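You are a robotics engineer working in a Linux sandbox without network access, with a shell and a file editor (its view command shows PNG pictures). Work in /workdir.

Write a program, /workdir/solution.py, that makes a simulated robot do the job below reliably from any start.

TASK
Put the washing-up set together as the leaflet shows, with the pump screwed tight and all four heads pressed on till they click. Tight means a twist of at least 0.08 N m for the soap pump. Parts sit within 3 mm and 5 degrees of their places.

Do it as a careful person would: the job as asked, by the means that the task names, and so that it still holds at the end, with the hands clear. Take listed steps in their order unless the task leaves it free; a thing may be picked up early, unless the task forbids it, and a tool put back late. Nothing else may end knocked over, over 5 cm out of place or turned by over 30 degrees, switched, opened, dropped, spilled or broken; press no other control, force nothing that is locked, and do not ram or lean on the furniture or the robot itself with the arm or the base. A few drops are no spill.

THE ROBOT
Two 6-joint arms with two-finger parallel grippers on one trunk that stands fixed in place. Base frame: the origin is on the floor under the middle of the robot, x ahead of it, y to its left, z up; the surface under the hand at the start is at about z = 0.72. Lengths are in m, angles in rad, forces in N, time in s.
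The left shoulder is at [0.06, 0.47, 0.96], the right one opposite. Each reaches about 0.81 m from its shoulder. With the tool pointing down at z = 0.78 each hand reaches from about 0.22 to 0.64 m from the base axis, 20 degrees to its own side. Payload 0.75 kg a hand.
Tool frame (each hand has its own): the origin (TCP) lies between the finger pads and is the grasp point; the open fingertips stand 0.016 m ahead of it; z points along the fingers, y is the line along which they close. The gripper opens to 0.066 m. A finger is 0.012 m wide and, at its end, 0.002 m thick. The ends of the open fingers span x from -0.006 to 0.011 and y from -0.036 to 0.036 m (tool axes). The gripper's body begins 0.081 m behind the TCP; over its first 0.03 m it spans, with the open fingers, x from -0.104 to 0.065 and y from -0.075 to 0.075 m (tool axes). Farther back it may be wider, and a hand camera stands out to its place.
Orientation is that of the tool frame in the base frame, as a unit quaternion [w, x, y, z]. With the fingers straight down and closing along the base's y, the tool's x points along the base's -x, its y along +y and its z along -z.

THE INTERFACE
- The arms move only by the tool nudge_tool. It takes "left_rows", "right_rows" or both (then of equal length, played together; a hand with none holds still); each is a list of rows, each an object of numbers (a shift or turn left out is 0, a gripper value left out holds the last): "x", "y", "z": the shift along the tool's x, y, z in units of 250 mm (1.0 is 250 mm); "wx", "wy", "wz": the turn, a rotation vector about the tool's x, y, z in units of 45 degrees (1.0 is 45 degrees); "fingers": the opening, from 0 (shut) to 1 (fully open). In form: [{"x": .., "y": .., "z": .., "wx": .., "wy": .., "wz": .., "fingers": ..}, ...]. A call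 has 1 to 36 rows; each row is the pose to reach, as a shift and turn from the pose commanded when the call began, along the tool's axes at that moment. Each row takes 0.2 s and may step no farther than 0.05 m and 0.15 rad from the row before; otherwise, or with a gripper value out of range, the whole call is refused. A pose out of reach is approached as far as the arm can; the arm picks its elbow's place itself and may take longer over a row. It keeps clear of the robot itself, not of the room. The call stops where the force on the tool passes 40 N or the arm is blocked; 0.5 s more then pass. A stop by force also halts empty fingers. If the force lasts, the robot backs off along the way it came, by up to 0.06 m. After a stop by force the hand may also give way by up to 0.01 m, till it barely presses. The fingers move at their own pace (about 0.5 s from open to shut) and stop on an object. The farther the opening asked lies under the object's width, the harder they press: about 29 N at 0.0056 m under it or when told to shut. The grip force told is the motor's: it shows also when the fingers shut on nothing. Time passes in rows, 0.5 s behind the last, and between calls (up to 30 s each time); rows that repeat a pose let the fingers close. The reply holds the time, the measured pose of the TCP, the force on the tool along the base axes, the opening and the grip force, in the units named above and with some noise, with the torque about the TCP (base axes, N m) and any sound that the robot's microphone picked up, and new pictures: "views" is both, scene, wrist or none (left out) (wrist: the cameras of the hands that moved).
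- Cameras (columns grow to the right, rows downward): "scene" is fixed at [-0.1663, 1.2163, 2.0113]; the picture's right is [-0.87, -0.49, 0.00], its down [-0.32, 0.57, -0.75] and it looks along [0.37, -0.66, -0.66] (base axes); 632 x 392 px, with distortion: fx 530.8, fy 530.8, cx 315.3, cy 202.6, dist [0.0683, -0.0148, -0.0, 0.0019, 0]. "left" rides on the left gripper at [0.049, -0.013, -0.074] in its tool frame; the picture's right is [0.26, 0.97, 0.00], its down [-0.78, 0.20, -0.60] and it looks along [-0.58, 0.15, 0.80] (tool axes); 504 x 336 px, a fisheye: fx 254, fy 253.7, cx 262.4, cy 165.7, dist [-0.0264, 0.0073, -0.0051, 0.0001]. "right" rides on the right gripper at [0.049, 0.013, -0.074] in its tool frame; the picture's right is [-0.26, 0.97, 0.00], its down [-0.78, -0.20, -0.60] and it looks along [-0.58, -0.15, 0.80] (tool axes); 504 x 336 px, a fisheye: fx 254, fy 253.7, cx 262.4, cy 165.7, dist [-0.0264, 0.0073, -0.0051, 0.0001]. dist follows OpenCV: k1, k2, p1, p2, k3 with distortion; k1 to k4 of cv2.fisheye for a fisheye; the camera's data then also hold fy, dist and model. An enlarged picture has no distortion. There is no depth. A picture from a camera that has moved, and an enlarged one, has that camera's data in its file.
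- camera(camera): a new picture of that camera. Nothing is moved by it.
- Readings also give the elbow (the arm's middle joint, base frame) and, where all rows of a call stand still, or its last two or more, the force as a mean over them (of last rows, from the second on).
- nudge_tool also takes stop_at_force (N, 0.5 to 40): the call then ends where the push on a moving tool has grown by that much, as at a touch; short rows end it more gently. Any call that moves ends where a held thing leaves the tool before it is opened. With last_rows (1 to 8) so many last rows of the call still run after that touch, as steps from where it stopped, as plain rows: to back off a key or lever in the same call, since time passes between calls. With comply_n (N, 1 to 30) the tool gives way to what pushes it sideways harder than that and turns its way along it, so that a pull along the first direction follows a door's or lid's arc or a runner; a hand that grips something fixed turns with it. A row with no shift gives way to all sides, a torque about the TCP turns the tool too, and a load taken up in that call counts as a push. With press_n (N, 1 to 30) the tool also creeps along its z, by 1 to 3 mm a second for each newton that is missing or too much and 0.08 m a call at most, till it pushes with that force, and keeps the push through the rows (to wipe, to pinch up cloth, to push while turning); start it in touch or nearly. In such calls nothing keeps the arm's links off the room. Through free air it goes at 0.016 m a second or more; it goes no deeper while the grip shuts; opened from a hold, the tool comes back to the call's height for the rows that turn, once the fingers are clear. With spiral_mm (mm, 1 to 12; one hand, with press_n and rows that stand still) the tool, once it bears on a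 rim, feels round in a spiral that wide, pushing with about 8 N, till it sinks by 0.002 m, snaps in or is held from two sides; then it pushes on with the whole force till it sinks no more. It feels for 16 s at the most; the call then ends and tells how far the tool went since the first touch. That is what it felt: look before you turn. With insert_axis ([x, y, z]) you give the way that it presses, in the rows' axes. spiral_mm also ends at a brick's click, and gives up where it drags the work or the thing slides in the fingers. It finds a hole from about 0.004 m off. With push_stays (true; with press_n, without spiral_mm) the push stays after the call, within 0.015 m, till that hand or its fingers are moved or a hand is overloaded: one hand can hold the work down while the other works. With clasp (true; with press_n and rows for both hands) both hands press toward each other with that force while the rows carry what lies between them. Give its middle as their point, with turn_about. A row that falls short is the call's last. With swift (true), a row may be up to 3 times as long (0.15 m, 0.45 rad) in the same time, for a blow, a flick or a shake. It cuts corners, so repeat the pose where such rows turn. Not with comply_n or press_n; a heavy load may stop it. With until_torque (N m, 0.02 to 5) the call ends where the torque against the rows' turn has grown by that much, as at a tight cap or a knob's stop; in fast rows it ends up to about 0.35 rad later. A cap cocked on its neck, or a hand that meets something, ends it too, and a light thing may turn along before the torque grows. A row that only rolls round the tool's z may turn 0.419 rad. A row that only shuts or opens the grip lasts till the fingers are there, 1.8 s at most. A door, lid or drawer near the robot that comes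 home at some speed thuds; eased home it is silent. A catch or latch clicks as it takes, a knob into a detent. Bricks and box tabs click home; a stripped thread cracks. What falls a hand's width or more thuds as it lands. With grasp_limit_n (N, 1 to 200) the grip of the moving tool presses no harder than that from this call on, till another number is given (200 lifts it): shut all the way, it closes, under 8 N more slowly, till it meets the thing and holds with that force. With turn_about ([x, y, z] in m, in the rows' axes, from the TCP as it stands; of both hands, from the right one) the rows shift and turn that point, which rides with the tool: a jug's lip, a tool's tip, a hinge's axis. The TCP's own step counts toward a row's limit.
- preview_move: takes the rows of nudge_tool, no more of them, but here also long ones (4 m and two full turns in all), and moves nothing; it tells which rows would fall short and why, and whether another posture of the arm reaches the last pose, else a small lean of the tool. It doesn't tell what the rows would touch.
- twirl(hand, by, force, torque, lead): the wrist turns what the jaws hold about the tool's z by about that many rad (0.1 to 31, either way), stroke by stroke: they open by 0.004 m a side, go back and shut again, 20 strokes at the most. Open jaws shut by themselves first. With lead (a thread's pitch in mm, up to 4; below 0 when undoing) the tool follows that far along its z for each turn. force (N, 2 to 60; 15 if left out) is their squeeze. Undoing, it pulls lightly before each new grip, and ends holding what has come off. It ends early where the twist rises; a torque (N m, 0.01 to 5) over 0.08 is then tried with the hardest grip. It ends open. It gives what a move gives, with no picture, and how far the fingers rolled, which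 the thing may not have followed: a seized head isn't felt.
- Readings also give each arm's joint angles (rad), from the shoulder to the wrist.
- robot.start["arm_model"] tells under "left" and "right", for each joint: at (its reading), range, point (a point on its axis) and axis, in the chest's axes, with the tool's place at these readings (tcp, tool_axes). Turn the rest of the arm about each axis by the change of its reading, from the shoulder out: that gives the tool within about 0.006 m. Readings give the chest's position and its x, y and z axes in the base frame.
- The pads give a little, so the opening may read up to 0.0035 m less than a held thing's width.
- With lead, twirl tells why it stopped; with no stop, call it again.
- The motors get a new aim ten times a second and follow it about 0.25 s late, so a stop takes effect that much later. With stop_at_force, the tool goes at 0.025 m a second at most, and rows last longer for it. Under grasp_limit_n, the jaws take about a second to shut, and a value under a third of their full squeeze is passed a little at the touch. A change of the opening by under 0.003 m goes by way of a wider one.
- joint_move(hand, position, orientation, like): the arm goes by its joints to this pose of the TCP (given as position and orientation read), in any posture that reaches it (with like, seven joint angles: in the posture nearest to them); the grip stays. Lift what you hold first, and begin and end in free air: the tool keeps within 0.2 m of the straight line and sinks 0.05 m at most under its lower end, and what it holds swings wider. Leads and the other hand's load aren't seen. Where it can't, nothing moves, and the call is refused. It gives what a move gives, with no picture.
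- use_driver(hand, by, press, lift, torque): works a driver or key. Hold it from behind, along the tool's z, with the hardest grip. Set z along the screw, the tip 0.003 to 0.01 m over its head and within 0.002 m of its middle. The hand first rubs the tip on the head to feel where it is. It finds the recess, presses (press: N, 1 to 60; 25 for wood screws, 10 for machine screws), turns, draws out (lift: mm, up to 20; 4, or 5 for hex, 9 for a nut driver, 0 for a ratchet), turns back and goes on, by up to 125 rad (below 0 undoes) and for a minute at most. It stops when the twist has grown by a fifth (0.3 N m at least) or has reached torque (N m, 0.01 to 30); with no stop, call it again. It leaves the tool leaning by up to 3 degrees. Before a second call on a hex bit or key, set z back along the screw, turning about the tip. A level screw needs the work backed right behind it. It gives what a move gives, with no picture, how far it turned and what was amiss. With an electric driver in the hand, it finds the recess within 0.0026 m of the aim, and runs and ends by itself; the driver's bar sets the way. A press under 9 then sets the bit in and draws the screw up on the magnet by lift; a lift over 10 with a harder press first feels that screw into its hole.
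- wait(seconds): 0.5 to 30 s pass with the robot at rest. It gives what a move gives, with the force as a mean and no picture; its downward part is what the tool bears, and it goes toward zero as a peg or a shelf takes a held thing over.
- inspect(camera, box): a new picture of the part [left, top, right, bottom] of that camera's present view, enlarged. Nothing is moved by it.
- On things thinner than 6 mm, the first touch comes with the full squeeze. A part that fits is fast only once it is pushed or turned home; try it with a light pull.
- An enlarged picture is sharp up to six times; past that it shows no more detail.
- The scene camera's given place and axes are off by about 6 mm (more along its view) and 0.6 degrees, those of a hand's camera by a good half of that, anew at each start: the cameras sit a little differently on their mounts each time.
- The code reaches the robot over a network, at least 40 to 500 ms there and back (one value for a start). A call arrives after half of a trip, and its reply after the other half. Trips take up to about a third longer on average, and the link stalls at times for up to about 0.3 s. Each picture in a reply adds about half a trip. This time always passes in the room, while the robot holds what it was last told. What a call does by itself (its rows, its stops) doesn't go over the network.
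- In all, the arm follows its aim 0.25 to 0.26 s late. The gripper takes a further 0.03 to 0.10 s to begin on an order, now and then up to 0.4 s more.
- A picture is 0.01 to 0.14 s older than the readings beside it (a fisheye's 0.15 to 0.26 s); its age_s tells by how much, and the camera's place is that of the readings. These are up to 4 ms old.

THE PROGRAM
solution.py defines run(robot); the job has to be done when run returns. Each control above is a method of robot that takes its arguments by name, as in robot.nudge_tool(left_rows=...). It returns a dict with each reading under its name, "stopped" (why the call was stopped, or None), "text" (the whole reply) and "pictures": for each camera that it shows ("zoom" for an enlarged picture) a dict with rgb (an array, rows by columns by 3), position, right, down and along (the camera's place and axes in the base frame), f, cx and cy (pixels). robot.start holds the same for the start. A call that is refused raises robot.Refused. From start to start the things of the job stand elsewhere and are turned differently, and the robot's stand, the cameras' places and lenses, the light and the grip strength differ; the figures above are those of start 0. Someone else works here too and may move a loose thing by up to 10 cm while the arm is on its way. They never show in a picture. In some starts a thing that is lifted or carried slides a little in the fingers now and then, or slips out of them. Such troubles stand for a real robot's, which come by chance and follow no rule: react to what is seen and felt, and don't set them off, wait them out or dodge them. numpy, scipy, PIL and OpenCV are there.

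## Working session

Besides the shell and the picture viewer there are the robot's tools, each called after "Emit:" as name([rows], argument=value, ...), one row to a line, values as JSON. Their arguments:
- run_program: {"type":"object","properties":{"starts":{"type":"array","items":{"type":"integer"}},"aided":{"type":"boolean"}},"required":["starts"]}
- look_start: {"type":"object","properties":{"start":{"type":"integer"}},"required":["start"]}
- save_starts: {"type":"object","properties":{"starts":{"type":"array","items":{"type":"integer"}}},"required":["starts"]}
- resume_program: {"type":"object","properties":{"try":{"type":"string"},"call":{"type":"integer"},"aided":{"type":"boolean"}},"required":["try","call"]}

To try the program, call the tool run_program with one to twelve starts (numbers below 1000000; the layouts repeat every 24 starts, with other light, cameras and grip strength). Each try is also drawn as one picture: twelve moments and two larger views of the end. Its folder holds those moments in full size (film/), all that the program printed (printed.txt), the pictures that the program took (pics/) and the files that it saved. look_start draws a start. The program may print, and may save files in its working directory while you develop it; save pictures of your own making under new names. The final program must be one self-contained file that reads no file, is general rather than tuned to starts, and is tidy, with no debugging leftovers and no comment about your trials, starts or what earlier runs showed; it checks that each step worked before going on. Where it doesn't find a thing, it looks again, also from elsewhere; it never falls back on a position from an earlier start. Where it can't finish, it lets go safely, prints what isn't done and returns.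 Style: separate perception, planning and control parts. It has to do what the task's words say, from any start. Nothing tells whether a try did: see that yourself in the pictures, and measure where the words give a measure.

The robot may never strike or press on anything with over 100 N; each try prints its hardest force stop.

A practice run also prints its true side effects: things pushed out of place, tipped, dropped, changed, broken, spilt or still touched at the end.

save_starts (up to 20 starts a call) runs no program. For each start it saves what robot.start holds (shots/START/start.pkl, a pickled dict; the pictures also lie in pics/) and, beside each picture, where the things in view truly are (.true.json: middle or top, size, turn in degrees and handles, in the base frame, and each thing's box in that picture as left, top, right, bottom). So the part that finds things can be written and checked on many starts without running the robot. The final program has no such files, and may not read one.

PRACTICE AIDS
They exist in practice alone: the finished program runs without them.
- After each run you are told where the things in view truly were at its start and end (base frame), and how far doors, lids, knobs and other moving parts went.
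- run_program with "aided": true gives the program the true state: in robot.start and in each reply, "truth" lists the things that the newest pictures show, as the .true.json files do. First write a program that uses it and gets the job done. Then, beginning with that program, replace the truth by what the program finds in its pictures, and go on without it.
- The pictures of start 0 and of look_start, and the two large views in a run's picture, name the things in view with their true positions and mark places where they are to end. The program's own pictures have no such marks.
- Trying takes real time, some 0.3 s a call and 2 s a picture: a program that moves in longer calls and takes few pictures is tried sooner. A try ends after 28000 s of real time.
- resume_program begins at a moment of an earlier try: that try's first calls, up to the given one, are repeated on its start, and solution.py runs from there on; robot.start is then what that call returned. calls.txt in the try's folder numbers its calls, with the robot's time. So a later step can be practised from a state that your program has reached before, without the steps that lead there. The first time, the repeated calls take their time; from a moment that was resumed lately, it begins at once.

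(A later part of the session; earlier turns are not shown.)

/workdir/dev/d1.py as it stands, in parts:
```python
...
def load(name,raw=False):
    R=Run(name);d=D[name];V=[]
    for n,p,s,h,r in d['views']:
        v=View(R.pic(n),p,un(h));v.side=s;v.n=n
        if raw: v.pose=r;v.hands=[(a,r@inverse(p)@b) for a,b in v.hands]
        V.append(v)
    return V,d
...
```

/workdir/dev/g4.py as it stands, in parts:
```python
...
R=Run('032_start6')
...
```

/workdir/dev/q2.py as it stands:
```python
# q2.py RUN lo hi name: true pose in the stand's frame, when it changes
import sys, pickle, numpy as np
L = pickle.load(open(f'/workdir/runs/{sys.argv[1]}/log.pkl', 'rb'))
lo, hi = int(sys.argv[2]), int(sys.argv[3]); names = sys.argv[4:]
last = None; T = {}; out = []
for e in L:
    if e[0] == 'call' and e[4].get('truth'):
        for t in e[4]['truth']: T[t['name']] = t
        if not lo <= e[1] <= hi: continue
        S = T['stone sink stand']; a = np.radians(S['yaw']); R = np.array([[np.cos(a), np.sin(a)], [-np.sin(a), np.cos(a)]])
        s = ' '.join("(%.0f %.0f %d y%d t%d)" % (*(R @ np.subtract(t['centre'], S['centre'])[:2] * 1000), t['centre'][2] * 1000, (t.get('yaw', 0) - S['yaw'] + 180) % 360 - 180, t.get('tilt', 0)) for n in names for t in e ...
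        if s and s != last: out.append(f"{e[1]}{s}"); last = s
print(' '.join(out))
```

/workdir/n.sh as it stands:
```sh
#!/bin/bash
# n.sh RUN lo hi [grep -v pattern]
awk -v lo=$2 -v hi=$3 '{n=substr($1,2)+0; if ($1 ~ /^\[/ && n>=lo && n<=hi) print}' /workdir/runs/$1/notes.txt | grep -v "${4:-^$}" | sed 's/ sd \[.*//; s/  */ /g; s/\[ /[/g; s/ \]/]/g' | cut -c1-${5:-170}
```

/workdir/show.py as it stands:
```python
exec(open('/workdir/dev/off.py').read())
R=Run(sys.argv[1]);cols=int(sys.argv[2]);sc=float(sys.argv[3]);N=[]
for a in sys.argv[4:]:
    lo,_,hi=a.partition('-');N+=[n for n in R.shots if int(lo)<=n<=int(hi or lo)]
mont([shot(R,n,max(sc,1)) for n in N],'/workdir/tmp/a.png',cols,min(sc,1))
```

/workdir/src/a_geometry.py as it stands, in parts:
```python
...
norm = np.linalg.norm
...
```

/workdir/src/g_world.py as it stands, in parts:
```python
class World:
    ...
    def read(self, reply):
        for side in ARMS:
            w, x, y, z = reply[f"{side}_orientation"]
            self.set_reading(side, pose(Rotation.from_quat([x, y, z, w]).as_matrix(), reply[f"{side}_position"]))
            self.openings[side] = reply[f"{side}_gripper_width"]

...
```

View /workdir/tmp/a.png

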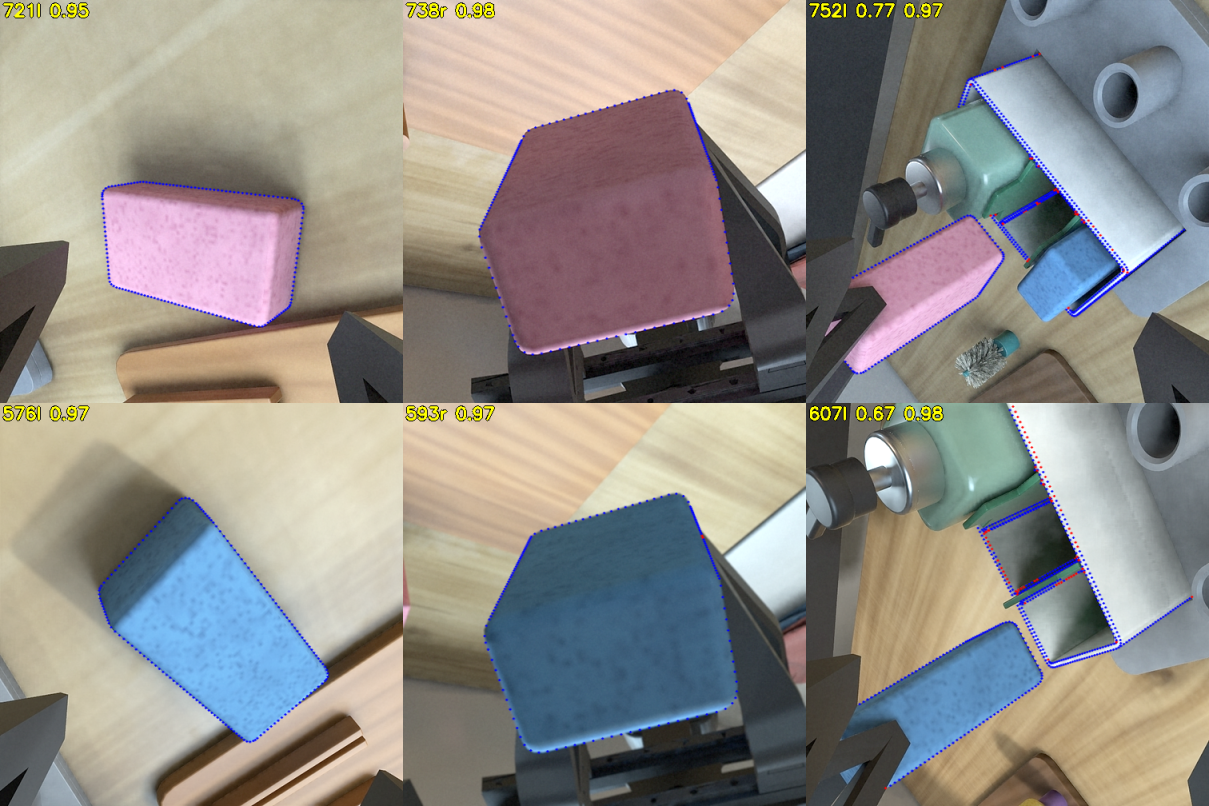

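View /workdir/runs/033_start14/film.png

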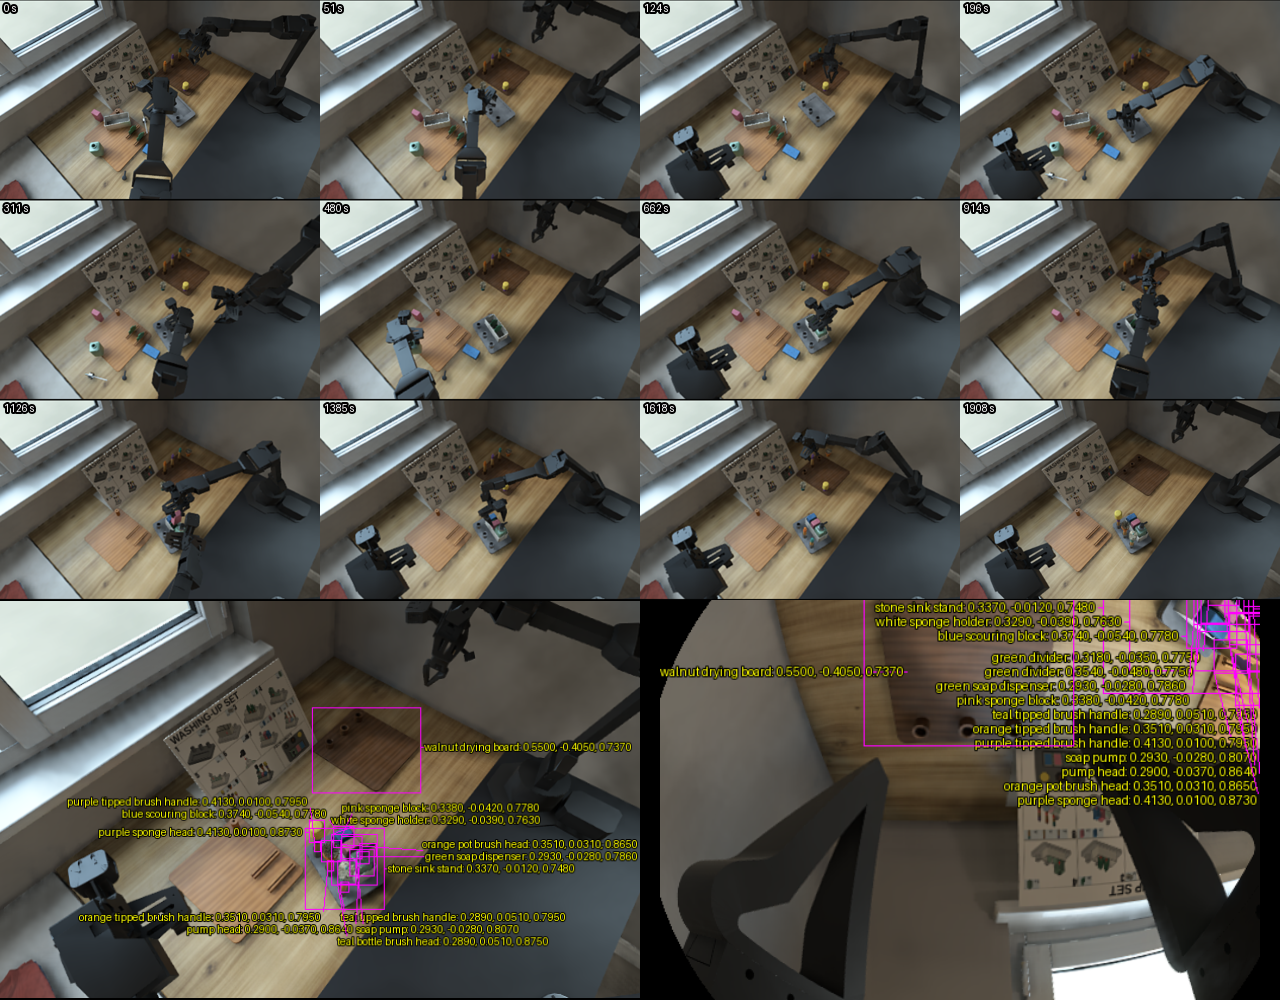

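```bash
cd /workdir && grep -n "reversible\|symmetries\[-1\]" src/*.py; cat > dev/g7.py <<'E'
import sys,pickle,glob,os,re,numpy as np
np.set_printoptions(precision=1,suppress=True)
G={'green soap dispenser':('dispenser',-39),'blue scouring block':('blue block',47.5),'pink sponge block':('pink block',8.5)}
E=[]
for pat in sys.argv[1:]:
  for d in sorted(glob.glob('/workdir/runs/'+pat),key=lambda d:(d.split('_')[0],int(d.split('start')[1]))):
    T={}
    for e in pickle.load(open(d+'/log.pkl','rb')):
        if e[0]=='call' and e[4].get('truth'):
            for t in e[4]['truth']: T[t['name']]=t
    N=open(d+'/notes.txt').read();S=T['white sponge holder'];a=np.radians(S['yaw']);R=np.array([[np.cos(a),np.sin(a)],[-np.sin(a),np.cos(a)]]);out=[]
    for n,(m,x) in G.items():
        c=re.findall(r'(?:CHECK|FITTED) '+m+r' \d? ?\[(.*?)\]',N)
        if not c: continue
        est=np.array(c[-1].split(),float)[:2];tr=R@np.subtract(T[n]['centre'],S['centre'])[:2]*1000-[x,0];out.append(f'{m[:4]} est{est} true{tr}');E.append(np.r_[est,tr])
    h=R@np.subtract(S['centre'],T['stone sink stand']['centre'])[:2]*1000-[0,-27]
    print(os.path.basename(d)[2:],'hold',h,' '.join(out))
E=np.array(E);print('est sd',E[:,:2].std(0),'true sd',E[:,2:].std(0),'diff mean',(E[:,:2]-E[:,2:]).mean(0),'sd',(E[:,:2]-E[:,2:]).std(0).round(2).tolist())
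E
python dev/g7.py '032*' '033*'; grep "CHECK\|FITTED\|ADJUST\|TIGHT" runs/033_start14/notes.txt | grep "dispenser\|TIGHT" | sed 's/  */ /g' | cut -c1-110
```

```text
src/c_parts.py:107:    reversible: bool = False        # it looks the same upside down
src/c_parts.py:113:        return pose(np.concatenate([turns, turns @ rot_x(np.pi)]) if self.reversible else turns,
src/c_parts.py:158:                ((0, 0), (90, 90), (90, 0)), pinches, clarity=0.6, reversible=True)
src/g_world.py:113:            local = local @ seat.part.symmetries[-1]
2_start0 hold [-0.7  0.2] disp est[ 0.1 -0.6] true[ 0.1 -0.8] blue est[-1.5  0.2] true[-1.   0.2] pink est[-1.  -0.3] true[-0.9 -0.6]
2_start2 hold [0.4 0.1] disp est[-0.6 -0.6] true[-0.3 -0.9] blue est[ 0.3 -0.4] true[-0.7 -0.1] pink est[ 1.  -1.4] true[ 0.3 -1.6]
2_start4 hold [-0.4  0.5] disp est[-0.5 -1.2] true[-0.4 -0.9] blue est[-0.1  0.1] true[-0.8  0.1] pink est[ 0.7 -0.5] true[-0.3 -0.6]
2_start5 hold [ 0.3 -0.6] disp est[0.2 0.6] true[0.8 0.1] blue est[ 0.5 -0. ] true[-0.1  0.9] pink est[0.3 0.3] true[-0.   0.3]
2_start6 hold [-0.3 -0.2] disp est[ 0.4 -0.9] true[ 0.6 -1.3] blue est[0.4 0.1] true[-0.1  0.2] pink est[-0.3 -0.5] true[-0.6 -1. ]
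2_start8 hold [-0.5  0. ] disp est[ 0.3 -0.5] true[-0.  -0.3] blue est[-0.   0.5] true[-0.5  0.2] pink est[ 0.9 -0.2] true[ 0.5 -0.2]
2_start9 hold [-0.2 -0.7] disp est[0.1 1.6] true[0.1 2.3] blue est[-0.3 -0. ] true[0.4 0. ] pink est[ 0.3 -1. ] true[ 0.  -0.8]
2_start13 hold [-120.9  207.3] 
3_start10 hold [-1. -1.] disp est[ 1.7 -0.4] true[2.  0.3] blue est[-0.4  0.1] true[-1.5  0.4] pink est[-0.1 -1. ] true[-0.5 -0.3]
3_start11 hold [-0.3  0.7] disp est[ 0.2 -0.2] true[-0.5  0.5] blue est[-0.9 -0. ] true[-1.1  0.5] pink est[-0.9  0.4] true[-0.6  1.1]
3_start12 hold [-1.6  1.1] disp est[-0.5 -0.9] true[-0.1 -1. ] blue est[1.5 0.4] true[ 1.4 -0.2] pink est[0.2 1.6] true[0.6 1.5]
3_start13 hold [-0.1  0.5] disp est[-1.5  0.4] true[-1.8 -0.2] blue est[ 0.1 -0.1] true[-0.6  0.1] pink est[-1.4  0.7] true[-1.2  0.6]
3_start14 hold [ 0.7 -1.2] disp est[ 2.  -0.9] true[ 1.4 -0.7] blue est[ 0.9 -0.9] true[-0.1 -0.4] pink est[ 0.9 -0.5] true[ 1.  -0.1]
3_start15 hold [0.1 1. ] disp est[ 0.9 -0.2] true[ 1.  -0.7] blue est[0.1 0.6] true[-0.5 -0.6] pink est[ 0.5 -0.5] true[ 0.5 -1.3]
3_start16 hold [-1.  -1.3] disp est[ 1.6 -0. ] true[1.3 1.3] blue est[-1.1  1. ] true[-0.9  1.1] pink est[-1.4 -0.2] true[-1.3 -0. ]
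3_start18 hold [-0.1  0.7] disp est[ 0.6 -1.1] true[ 1.4 -1.1] blue est[0.1 0. ] true[ 0.  -0.4] pink est[ 0.1 -0.2] true[ 0.4 -1.4]
est sd [0.8 0.7] true sd [0.8 0.8] diff mean [ 0.2 -0. ] sd [0.46, 0.52]
[334] FITTED dispenser [0.2 0.5 0. ] [-0. -0.2 -0. ]
[504] TIGHT [-0.2 0. -0.7] [-0. -0. 0.] [-0.5 -1.3 0.1] [-0. 0.2 -8.7]
[517] ADJUST dispenser
[529] FITTED dispenser [ 0.3 -0.3 -0.1] [ 0.1 0.1 -0.2]
[571] CHECK dispenser 2 [ 0. -1.6 0.2] [ 0.2 0.2 -0.4]
[704] CHECK dispenser 2 [ 0.2 -2.2 0.2] [ 0.3 0.3 -0.3]
[717] ADJUST dispenser
[733] FITTED dispenser [-3.9 -1.4 1.1] [-0.2 -0.2 -0. ]
[745] ADJUST dispenser
[776] CHECK dispenser 2 [ 3.2 -1.9 -0.6] [ 0.2 0.6 -0.8]
[776] FITTED dispenser [ 3.2 -1.9 -0.6] [ 0.2 0.6 -0.8]
[788] ADJUST dispenser
[802] FITTED dispenser [1.3 2. 0.1] [-0.3 -0. -1.2]
[813] ADJUST dispenser
[842] FITTED dispenser [-3. 1.1 2.9] [-0.7 -0.7 0.1]
[855] ADJUST dispenser
[881] FITTED dispenser [1.9 0. 0.6] [-0.2 0.2 -0.1]
[1179] CHECK dispenser 2 [ 2. -0.9 0.3] [-0.1 0.5 -0.8]
```

```bash
cd /workdir && python dev/q2.py 033_start14 704 890 "soap dispenser" | cut -c1-2600; ./n.sh 033_start14 706 733 "view" 120; python show.py 033_start14 5 0.5 706-733
```

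```text
704(-38 -28 786 y179 t0) 715(-38 -28 787 y179 t0) 718(-38 -27 790 y-180 t1) 722(-37 -27 789 y-180 t1) 726(-37 -28 787 y-180 t0) 728(-38 -28 787 y-180 t0) 729(-38 -27 788 y179 t0) 730(-38 -27 786 y179 t0) 743(-38 -28 786 y179 t0) 746(-36 -25 787 y-180 t1) 754(-36 -28 787 y-179 t1) 756(-36 -29 787 y-179 t1) 757(-36 -29 787 y-180 t1) 760(-36 -29 787 y-179 t1) 761(-36 -29 787 y-180 t1) 768(-36 -28 786 y-180 t0) 769(-36 -28 786 y179 t0) 786(-36 -29 786 y179 t0) 789(-38 -27 787 y179 t2) 791(-38 -27 788 y179 t2) 793(-38 -27 789 y179 t2) 797(-37 -30 787 y179 t2) 798(-37 -29 788 y179 t3) 799(-37 -26 786 y179 t0) 800(-37 -26 786 y178 t0) 811(-36 -25 786 y178 t0) 812(-36 -24 787 y178 t0) 814(-38 -28 787 y-180 t0) 815(-38 -29 787 y-180 t0) 816(-38 -30 787 y-180 t0) 818(-38 -30 788 y-180 t0) 820(-38 -30 789 y-180 t0) 822(-36 -29 788 y-179 t2) 823(-36 -29 788 y-179 t3) 824(-36 -28 788 y-180 t3) 825(-36 -29 788 y-179 t3) 826(-37 -29 788 y-179 t3) 830(-37 -29 788 y-180 t3) 836(-37 -29 787 y-180 t3) 837(-37 -29 787 y-180 t2) 839(-38 -27 786 y-180 t0) 840(-38 -28 786 y-180 t0) 853(-39 -28 786 y-180 t0) 854(-39 -28 787 y-180 t0) 856(-38 -29 787 y-179 t2) 858(-38 -29 788 y-179 t2) 860(-37 -28 788 y-179 t2) 864(-38 -28 787 y-180 t1) 865(-37 -28 787 y-180 t1) 867(-37 -29 787 y-180 t1) 868(-37 -30 787 y-180 t1) 869(-37 -29 788 y-180 t1) 870(-37 -29 787 y-179 t1) 874(-37 -29 787 y-180 t1) 875(-36 -29 787 y-180 t1) 876(-37 -29 787 y-180 t1) 878(-36 -28 786 y-180 t0) 879(-37 -28 786 y179 t0)
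[706] see r dispenser q 0.61 sur 13.96 d [-2.7 -0.04 1.77 0.02 -0.29 0.31]
[707] line r miss [-1.06 1.93 1.29] [-0.1 0. 0.3] z 847.94 F [12.6, 11.8, -4.2]
[707] lower to 39.84 h 39.96 lat [-0.99 1.9 1.38]
[708] line r miss [0.21 -0.27 -2.65] [-0.1 0.1 -0.1] z 851.52 F [-9.8, -8.7, 1.2]
[709] line r miss [-0.75 1.17 -1.33] [-0.1 0.2 -0.1] z 841.87 F [0.6, 0.7, 2.5]
[710] line r miss [1.13 -0.56 0.17] [0.3 -0.2 -0.4] z 831.96 F [1.2, -0.2, 3.7]
[711] line r miss [-1.7 -0.46 -0.51] [0.1 0.2 0.] z 822.29 F [5.3, 4.4, 0.2]
[712] line r miss [0.86 1.31 4.1] [0.1 -0.2 0.7] z 815.52 F [11.7, 12.1, -4.9]
[712] lower to 0.0 h -3.32 lat [-1.25 2. 1.63]
[713] see r dispenser q 0.7 sur 8.3 d [-0.64 0.83 -0.04 0.14 -0.79 -0.81]
[714] line r miss [0.52 -0.77 -1.46] [-0.2 -0.3 -0.3] z 821.28 F [11.7, 11.1, -6.2]
[715] grip right 0.0 -> 47.6 32.5
[716] line r miss [0.1 -0. -0.2] [-0. 0. 0.] z 821.61 F [7.8, 8.3, -1.5]
[717] see r dispenser q 0.68 sur 1.78 d [0.63 0.19 0.23 -0.34 -1.07 -0.24]
[717] ADJUST dispenser
[718] line r miss [0.88 -0.24 -0.85] [-0.1 0.4 -0.4] z 824.71 F [-9.9, -9.4, 0.8]
[719] see r dispenser q 0.71 sur 0.33 d [-0.3 0.11 -0.05 -0.04 0.02 -0.12]
[721] see l holder q 0.56 sur 4.3 d [-0.04 0.06 0.11 1.21 -1.35 0.92]
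[721] see l dispenser q 0.91 sur 3.14 d [0.28 -0.67 -0.56 -0.22 0.25 1.19]
[723] see l holder q 0.69 sur 3.11 d [0.46 -0.38 0.04 -0.62 0.26 -0.17]
[723] see l dispenser q 0.89 sur 9.53 d [-0.03 -0.26 0.71 0.2 -0.39 0.31]
[723] lower to 8.0 h 2.54 lat [-0.68 0.08 0.]
[724] see r dispenser q 0.72 sur 1.21 d [-0.41 0.39 0.33 0.16 0.03 -0.32]
[725] see l holder q 0.71 sur 1.62 d [0.44 -0.31 -0.15 -0.09 -0.02 -0.03]
[725] see l dispenser q 0.89 sur 5.5 d [0.4 0.05 0.73 -0.02 -0.24 0.47]
[725] lower to 4.0 h 2.55 lat [-0.88 -0.02 0.]
[726] line r miss [-0.88 0.99 2.09] [0.3 -0.4 -0.1] z 821.27 F [11.7, 12.1, -7.0]
[727] line r miss [-0.8 1.16 2.19] [0.2 -0.3 0.] z 821.18 F [11.5, 12.0, -7.5]
[728] line r miss [-0.19 0.96 1.99] [0.3 -0.3 0.2] z 821.38 F [12.2, 12.0, -7.6]
[729] line r miss [0.34 -0.09 1.11] [0.2 0.1 0.3] z 822.3 F [12.4, 12.7, -7.4]
[730] grip right 56.0 -> 56.6 0.0
[731] line r miss [1.78 -0.96 -1.84] [-0.3 -0.1 0.1] z 866.15 F [1.1, 1.3, -5.1]
[732] see l holder q 0.68 sur 1.92 d [0.29 -0.17 -0.38 -0.05 0. 0.03]
[732] see l dispenser q 0.95 sur 0.53 d [-0.25 -0.11 0.2 -0.21 -0.01 0.45]
[733] see r holder q 0.76 sur 0.63 d [3.39 1.66 -2.64 1.83 0.28 -0.01]
[733] see r dispenser q 0.77 sur 7.14 d [-3.89 -1.72 1.92 -1.68 0.44 0.07]
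[733] FITTED dispenser [-3.9 -1.4 1.1] [-0.2 -0.2 -0.]
[733] PLAN dispenser exact 1.9 r p[0 0 73] a40 t41
```

View /workdir/tmp/a.png

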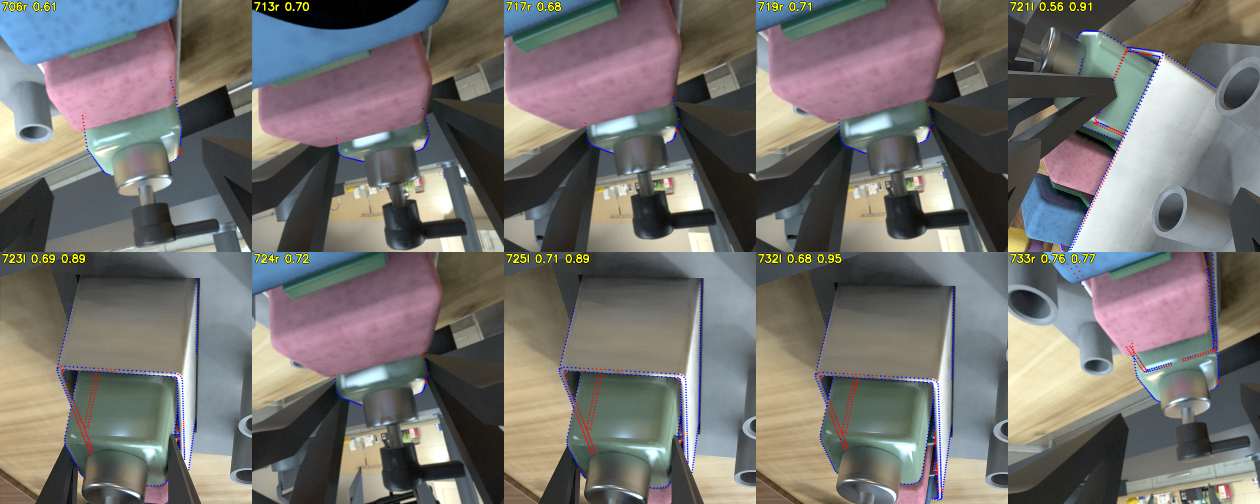

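```bash
cd /workdir && cat > dev/g8.py <<'E'
import sys,pickle,glob,os,re,numpy as np
np.set_printoptions(precision=1,suppress=True)
G={'dispenser':('green soap dispenser',-39),'blue block':('blue scouring block',47.5),'pink block':('pink sponge block',8.5)}
E={}
for pat in sys.argv[1:]:
  for d in sorted(glob.glob('/workdir/runs/'+pat),key=lambda d:(d.split('_')[0],int(d.split('start')[1]))):
    T={};H={}
    for e in pickle.load(open(d+'/log.pkl','rb')):
        if e[0]=='call':
            for t in e[4].get('truth') or []: T[t['name']]=t
            H[e[1]]=dict(T)
    for n,k,m,c in re.findall(r'\[(\d+)\] (CHECK|FITTED) (dispenser|blue block|pink block) \d? ?\[(.*?)\]',open(d+'/notes.txt').read()):
        T=H[int(n)];S=T['white sponge holder'];a=np.radians(S['yaw']);R=np.array([[np.cos(a),np.sin(a)],[-np.sin(a),np.cos(a)]])
        est=np.array(c.split(),float);tr=np.r_[R@np.subtract(T[G[m][0]]['centre'],S['centre'])[:2]*1000-[G[m][1],0],0];E.setdefault((k,m),[]).append(est-tr)
        if np.linalg.norm(est-tr)>1.7: print(os.path.basename(d),n,k,m,est,tr)
for k,v in E.items(): print(k,len(v),np.mean(v,0),np.std(v,0).round(2).tolist())
E
python dev/g8.py '032*' '033*'; grep -h "PLAN dispenser exact" runs/032*/notes.txt runs/028*/notes.txt | grep -v "a0 t[0-2]$" | cut -c1-70; ./n.sh 033_start13 866 893 "see\|view" 120 | tail -24
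```

```text
032_start4 861 CHECK pink block [-0.3 -2.  -1.1] [-0.3 -0.6  0. ]
033_start11 816 CHECK pink block [ 1.1 -1.3 -0.7] [-0.6  1.1  0. ]
033_start12 776 CHECK pink block [-0.3  2.5 -0.5] [0.1 0.7 0. ]
033_start14 733 FITTED dispenser [-3.9 -1.4  1.1] [ 0.1 -0.   0. ]
033_start14 776 CHECK dispenser [ 3.2 -1.9 -0.6] [ 2.3 -0.4  0. ]
033_start14 776 FITTED dispenser [ 3.2 -1.9 -0.6] [ 2.3 -0.4  0. ]
033_start14 842 FITTED dispenser [-3.   1.1  2.9] [ 0.1 -0.   0. ]
('FITTED', 'dispenser') 38 [-0.2 -0.   0.1] [0.97, 0.63, 0.54]
('CHECK', 'dispenser') 43 [-0.  -0.2 -0.1] [0.41, 0.61, 0.26]
('FITTED', 'blue block') 15 [ 0.5 -0.1  0. ] [0.42, 0.51, 0.12]
('FITTED', 'pink block') 18 [0.2 0.2 0.1] [0.47, 0.39, 0.1]
('CHECK', 'blue block') 27 [ 0.4 -0.1  0.2] [0.52, 0.5, 0.25]
('CHECK', 'pink block') 27 [0.3 0.  0. ] [0.5, 0.82, 0.37]
[222] PLAN dispenser exact 2.2 l p[ 0  0 45] a100 t10
[479] PLAN dispenser exact 0.4 l p[ 0  0 73] a10 t10
[229] PLAN dispenser exact 0.7 l p[ 0  0 73] a20 t16
[338] PLAN dispenser exact 0.8 l p[ 0  0 73] a30 t30
[685] PLAN dispenser exact 1.6 r p[ 0  0 73] a40 t40
[324] PLAN dispenser exact 1.7 l p[ 0  0 73] a30 t30
[676] PLAN dispenser exact 2.3 l p[ 0  0 73] a50 t50
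[259] PLAN dispenser exact 0.3 l p[ 0  0 73] a10 t10
[615] PLAN dispenser exact none
[736] PLAN dispenser exact none
[1009] PLAN dispenser exact none
[649] PLAN dispenser exact none
[871] PLAN dispenser exact none
[1406] PLAN dispenser exact none
[614] PLAN dispenser exact none
[719] PLAN dispenser exact none
[1012] PLAN dispenser exact none
[869] line l miss [0.49 -1.66 6.94] [-0.4 -0. 0.2] z 921.97 F [3.7, -8.7, 2.3]
[869] lower to 16.0 h 9.06 lat [0.54 -2.08 0.]
[870] line l miss [0.38 0.41 -1.1] [0. -0.2 0.1] z 928.01 F [-1.8, 2.7, 0.6]
[871] line l miss [0.55 -0.07 0.49] [0.1 -0.2 -0.1] z 924.53 F [5.8, -12.2, 1.4]
[872] line l miss [-0.53 -0.75 -0.91] [-0.1 0.3 0.1] z 922.44 F [-0.2, 0.2, -0.2]
[873] line l miss [0.28 0.19 -2.94] [0.2 -0. -0.2] z 921.97 F [-2.8, 7.6, -0.1]
[874] line l miss [0.37 0.08 -4.89] [0.2 0. 0.3] z 921.86 F [1.2, -2.3, 4.1]
[874] CAUGHT to 7.0 h 8.95 lat [0.35 0.24 0.]
[875] line l miss [-0.67 0.77 -4.17] [-0.3 0.1 -0.] z 936.03 F [3.4, -8.4, 0.5]
[877] lower to 16.0 h 13.5 lat [4.49 9.02 -0.77]
[878] line l miss [-1.67 -1.61 -1.61] [0.1 0. -0.3] z 937.68 F [7.3, -14.5, -0.3]
[879] line l miss [-0.9 -1.37 -0.03] [0.3 0.1 -0.1] z 937.58 F [-3.3, 6.7, 0.2]
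[880] line l miss [0.67 0.02 -2.75] [0.3 -0.1 -0.1] z 940.16 F [-5.4, 11.9, 0.0]
[881] line l miss [0.68 0.27 -0.93] [0.2 -0.1 -0.1] z 938.07 F [-5.3, 11.4, 0.8]
[882] line l miss [-0.6 0.59 -0.49] [0.2 0.3 0.1] z 935.53 F [-0.1, -0.7, 2.6]
[883] line l miss [-0.03 -0.36 -0.08] [-0. 0. 0.2] z 932.61 F [1.6, -1.1, 3.0]
[884] line l miss [0.79 -0.44 0.88] [-0.3 -0.4 0.1] z 928.76 F [-0.2, 0.7, 3.1]
[884] lower to 7.0 h 6.66 lat [1.17 -0.79 0.01]
[885] line l miss [-0.27 0.31 0.28] [-0.2 0.1 -0.4] z 925.49 F [1.7, -2.4, 2.9]
[886] line l miss [-0.43 0.55 -0.61] [-0. 0.3 0.1] z 923.09 F [0.9, -2.4, 5.2]
[886] lower to 0.0 h 0.95 lat [-0.67 0.59 -0.02]
[891] TROUBLE the teal head does not click
[892] line l miss [1.7 -0.93 1.29] [0.2 0. -0.1] z 935.24 F [1.2, -2.6, 0.5]
[893] line l miss [-1.37 0.09 1.38] [-0. -0. 0.1] z 952.42 F [0.6, -1.2, -0.1]
```

```bash
cd /workdir && wc -l src/*.py && cat build.sh && cat src/o_job.py
```

```text
   125 src/a_geometry.py
   128 src/b_shape.py
   235 src/c_parts.py
    83 src/d_arm.py
    96 src/e_belief.py
   283 src/f_vision.py
   234 src/g_world.py
   167 src/h_finding.py
   249 src/i_routes.py
   251 src/j_grasps.py
   202 src/k_motion.py
   160 src/l_scout.py
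   140 src/m_hands.py
   177 src/n_fitting.py
   230 src/o_job.py
  2760 total
#!/bin/bash
# build.sh [experiment file]: with an argument, a logged development build
cd /workdir
if [ -z "$1" ]; then cat src/*.py > solution.py; else cat src/*.py | sed 's/^def run(robot)/def main(robot)/' | cat - dev/harness.py "$@" > solution.py; fi
python -c "import solution" && wc -l solution.py


# ======================================================================================
# Control: the job
# ======================================================================================

class Job:
    """Works through the leaflet."""

    DETOUR = 2.0
    CENTRED = 1.9 * MM, 3 * DEG         # a part in a roomy seat that is farther off its place is set right
    NEAR = 2.6 * MM, 4 * DEG            # the same in a snug seat
    ASTRAY = 9 * MM, 25 * DEG           # a part that is farther off is not in its seat at all

    def __init__(self, robot):
        self.world = World(robot.start)
        self.eyes, self.motion = Eyes(robot, self.world), Motion(robot, self.world)
        self.scout = Scout(self.world, self.eyes, self.motion)
        self.hands = Hands(self.world, self.eyes, self.motion)
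        self.fitter = Fitter(self.world, self.eyes, self.motion, self.scout, self.hands)
        self.screwer = Screwer(self.world, self.eyes, self.motion, self.hands)
        self.to_do = list(LEAFLET)

    def work(self):
        for part in self.attempt(self.scout.take_stock, tries=3):
            with suppress(Trouble):
                self.attempt(self.scout.locate, part, tries=1)
        self.attempt(self.bring_stand_near)
        for seat in LEAFLET:
            self.complete(seat)
            self.to_do.remove(seat)
            if seat.part in (PUMP_HEAD, BLOCKS["pink"]) or not self.to_do:
                self.review()

    def complete(self, seat):
        self.attempt(self.fit, seat, tries=7, then=self.check_stand)
        if seat.joint == "screw":
            self.attempt(self.tighten, seat, then=self.check_stand)
            seat = next(below for below in LEAFLET if below.part is seat.on)
        if seat.joint == "loose":
            self.attempt(self.set_right, seat, then=self.check_stand)

    def review(self):
        """See to the parts in roomy seats, which later steps may have nudged."""
        for seat in LEAFLET:
            if seat.roomy and seat not in self.to_do:
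                self.world.belief.loosen(seat.part.name, 0.2 * self.world.jump(seat.part))
                self.attempt(self.scout.check, seat)
                self.attempt(self.set_right, seat, then=self.check_stand)

    def attempt(self, action, *arguments, tries=5, then=None):
        """Do something; after each trouble get clear, do what is to be done then, and begin again."""
        for count in range(tries):
            try:
                if count and then:
                    then()
                return action(*arguments)
            except Trouble as trouble:
                print(f"Trouble: {trouble}.")
                self.recover()
                if count == tries - 1:
                    raise

    def recover(self):
        """Get the hands into free air, with whatever they still hold."""
        world, hands = self.world, self.hands
        for side in sorted(hands.grasps, key=lambda s: s in world.held):
            part = world.held.get(side)
            with suppress(Trouble):
                if part and hands.grips(side):
                    points = apply(world.pose(part), part.spots[0])
                    sunk = (Relief(world).layers[Relief.cells(points)][:, 4] - points[:, 2]).max()
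                    self.motion.relax(side)
                    self.motion.rise(side, max(sunk + 20 * MM, 0))
                else:
                    if part:
                        world.forget(part)
                    hands.let_go(side)

    def finish(self):
        """Put down what is still in a hand, and take the hands away."""
        for part in list(self.world.held.values()):
            with suppress(Trouble):
                self.attempt(self.clear_away, part, [self.world.pose(STAND)], tries=1)
        for side in [*ARMS, *ARMS]:
            with suppress(Trouble):
                self.motion.park(side)
        if self.to_do:
            print("Not done: " + ", ".join(f"{seat.part.name} on {seat.on.name}" for seat in self.to_do) + ".")
        else:
            print("The washing-up set is put together.")

    def check_stand(self):
        """See that the stand is still there, and in reach."""
        self.motion.park(*sorted(ARMS, key=lambda side: side in self.world.held))
        if self.world.held:
            self.scout.locate(STAND)
        else:
            self.bring_stand_near()

    def bring_stand_near(self):
        """Slide the stand to where both arms can work on it."""
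        world = self.world
        self.scout.locate(STAND)
        for _ in range(2):
            goal = plan_stand(world)
            if norm(goal - world.pose(STAND)[:2, 3]) < 20 * MM:
                return
            strays = [part for part in LOOSE if part not in world.riders(STAND)]
            for part in in_stands_way(world, goal, strays, 28 * MM):
                self.attempt(self.clear_away, part, stand_way(world, goal))
            step = GraspPlanner(world, STAND, world.pose(STAND), 0, exact=False).drawing(stand_way(world, goal)[-1])
            if not step.side:
                return
            self.hands.slide_stand(step, goal)
            self.scout.locate(STAND)

    def clear_away(self, part, keep_clear):
        if not self.world.holder_of(part):
            self.scout.locate(part)
        self.move_aside(part, *self.plan_aside(part, keep_clear))

    def plan_aside(self, part, keep_clear):
        places, costs = free_places(self.world, part, keep_clear)
        for grasps in (grasps_of, makeshift_grasps_of):
            planner = GraspPlanner(self.world, part, places, 30 * MM, False, grasps, costs)
            step = planner.picking(may_pass=False)
            if step.side:
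                break
        return planner, step

    def move_aside(self, part, planner, step):
        if not self.world.holder_of(part):
            if not step.side:
                raise Trouble(f"the {part.name} cannot be gripped where it lies")
            self.hands.pick(part, step, planner.LIFT)
        side = self.world.holder_of(part)
        step = planner.placing(side, self.hands.grasp_of(side))
        if not step.side:
            raise Trouble(f"there is no place to put the {part.name}")
        self.fitter.set_down(step.side, step.at)

    def fetch(self, seat):
        """Take the part up; one that lies awkwardly is first put in a better spot."""
        world, part = self.world, seat.part
        for detours in range(3):
            self.scout.locate(part)
            step = GraspPlanner(world, part, world.seated_pose(seat), seat.hover).picking()
            if step.cost > self.DETOUR + 1.5 + 2 * detours:
                planner, aside = self.plan_aside(part, [world.pose(STAND)])
                if aside.cost + self.DETOUR <= step.cost:
                    self.move_aside(part, planner, aside)
                    continue
            return self.hands.pick(part, step, GraspPlanner.LIFT)
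        raise Trouble(f"there is no good grip for the {part.name}")

    def fit(self, seat):
        """Get a part into its seat, from wherever it is by now."""
        world = self.world
        if not world.in_seat(seat):
            if not world.holder_of(seat.part):
                self.fetch(seat)
            step = self.make_ready(seat)
            self.fitter.insert(step.side, seat, step.at)
        self.verify(seat)

    def make_ready(self, seat):
        """Plan how the held part goes in, and pass it to the other hand if that is better."""
        world, hands, side = self.world, self.hands, self.world.holder_of(seat.part)
        planner = GraspPlanner(world, seat.part, world.seated_pose(seat), seat.hover)
        step = Step()
        if self.eyes.look(side, seat.part)[0]:
            step = planner.placing(side, hands.grasp_of(side))
            passing = planner.passing(side, hands.grasp_of(side), step.cost)
            if passing.side:
                hands.hand_over(side, passing)
                step = planner.placing(passing.side, hands.grasp_of(passing.side))
        if not step.side:
            self.clear_away(seat.part, [world.pose(STAND)])
            raise Trouble(f"the {seat.part.name} could not be fitted as it was held")
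        return step

    def verify(self, seat):
        """Make sure that a part is in its seat, from where the cameras are or else from new viewpoints."""
        world, focus = self.world, self.scout.joint_of(seat)
        seen = sum(self.eyes.look(side, seat.on, seat.part, focus=focus)[1] for side in ARMS)
        if seen < 2:
            seen = self.scout.check(seat)
        astray = np.any(np.subtract(world.misfit(seat), (seat.proud * MM, 0)) > self.ASTRAY)
        if (astray or not seen) and seat.joint != "click":
            world.belief.attach(seat.part.name, None)
            raise Trouble(f"the {seat.part.name} is not in its place")

    def tighten(self, seat):
        if not self.world.in_seat(seat):
            self.fit(seat)
        step = self.screwer.plan()
        if not step.side:
            raise Trouble("the pump cannot be reached from above")
        self.screwer.screw(seat, step)
        self.scout.watch(step.side, seat)
        if self.world.misfit(seat)[0] > 4 * MM:
            raise Trouble("the pump is tight before it is all the way down")

    def set_right(self, seat):
        """Take hold of a part that sits askew in its seat, and centre it."""
        world = self.world
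        if not world.in_seat(seat):
            self.fit(seat)
        for _ in range(5):
            if np.all(np.less(world.misfit(seat), self.CENTRED if seat.roomy else self.NEAR)):
                return
            step = GraspPlanner(world, seat.part, world.pose(seat.part), 0).picking(0, may_pass=False)
            if not step.side:
                break
            self.hands.pick(seat.part, step, 0)
            self.fitter.adjust(step.side, seat)
            self.verify(seat)
        distance, angle = world.misfit(seat)
        print(f"The {seat.part.name} sits {distance / MM:.1f} mm and {angle / DEG:.1f} degrees from its place.")


def run(robot):
    job = Job(robot)
    try:
        job.work()
    except Trouble as trouble:
        print(f"Giving up: {trouble}.")
    finally:
        job.finish()
```

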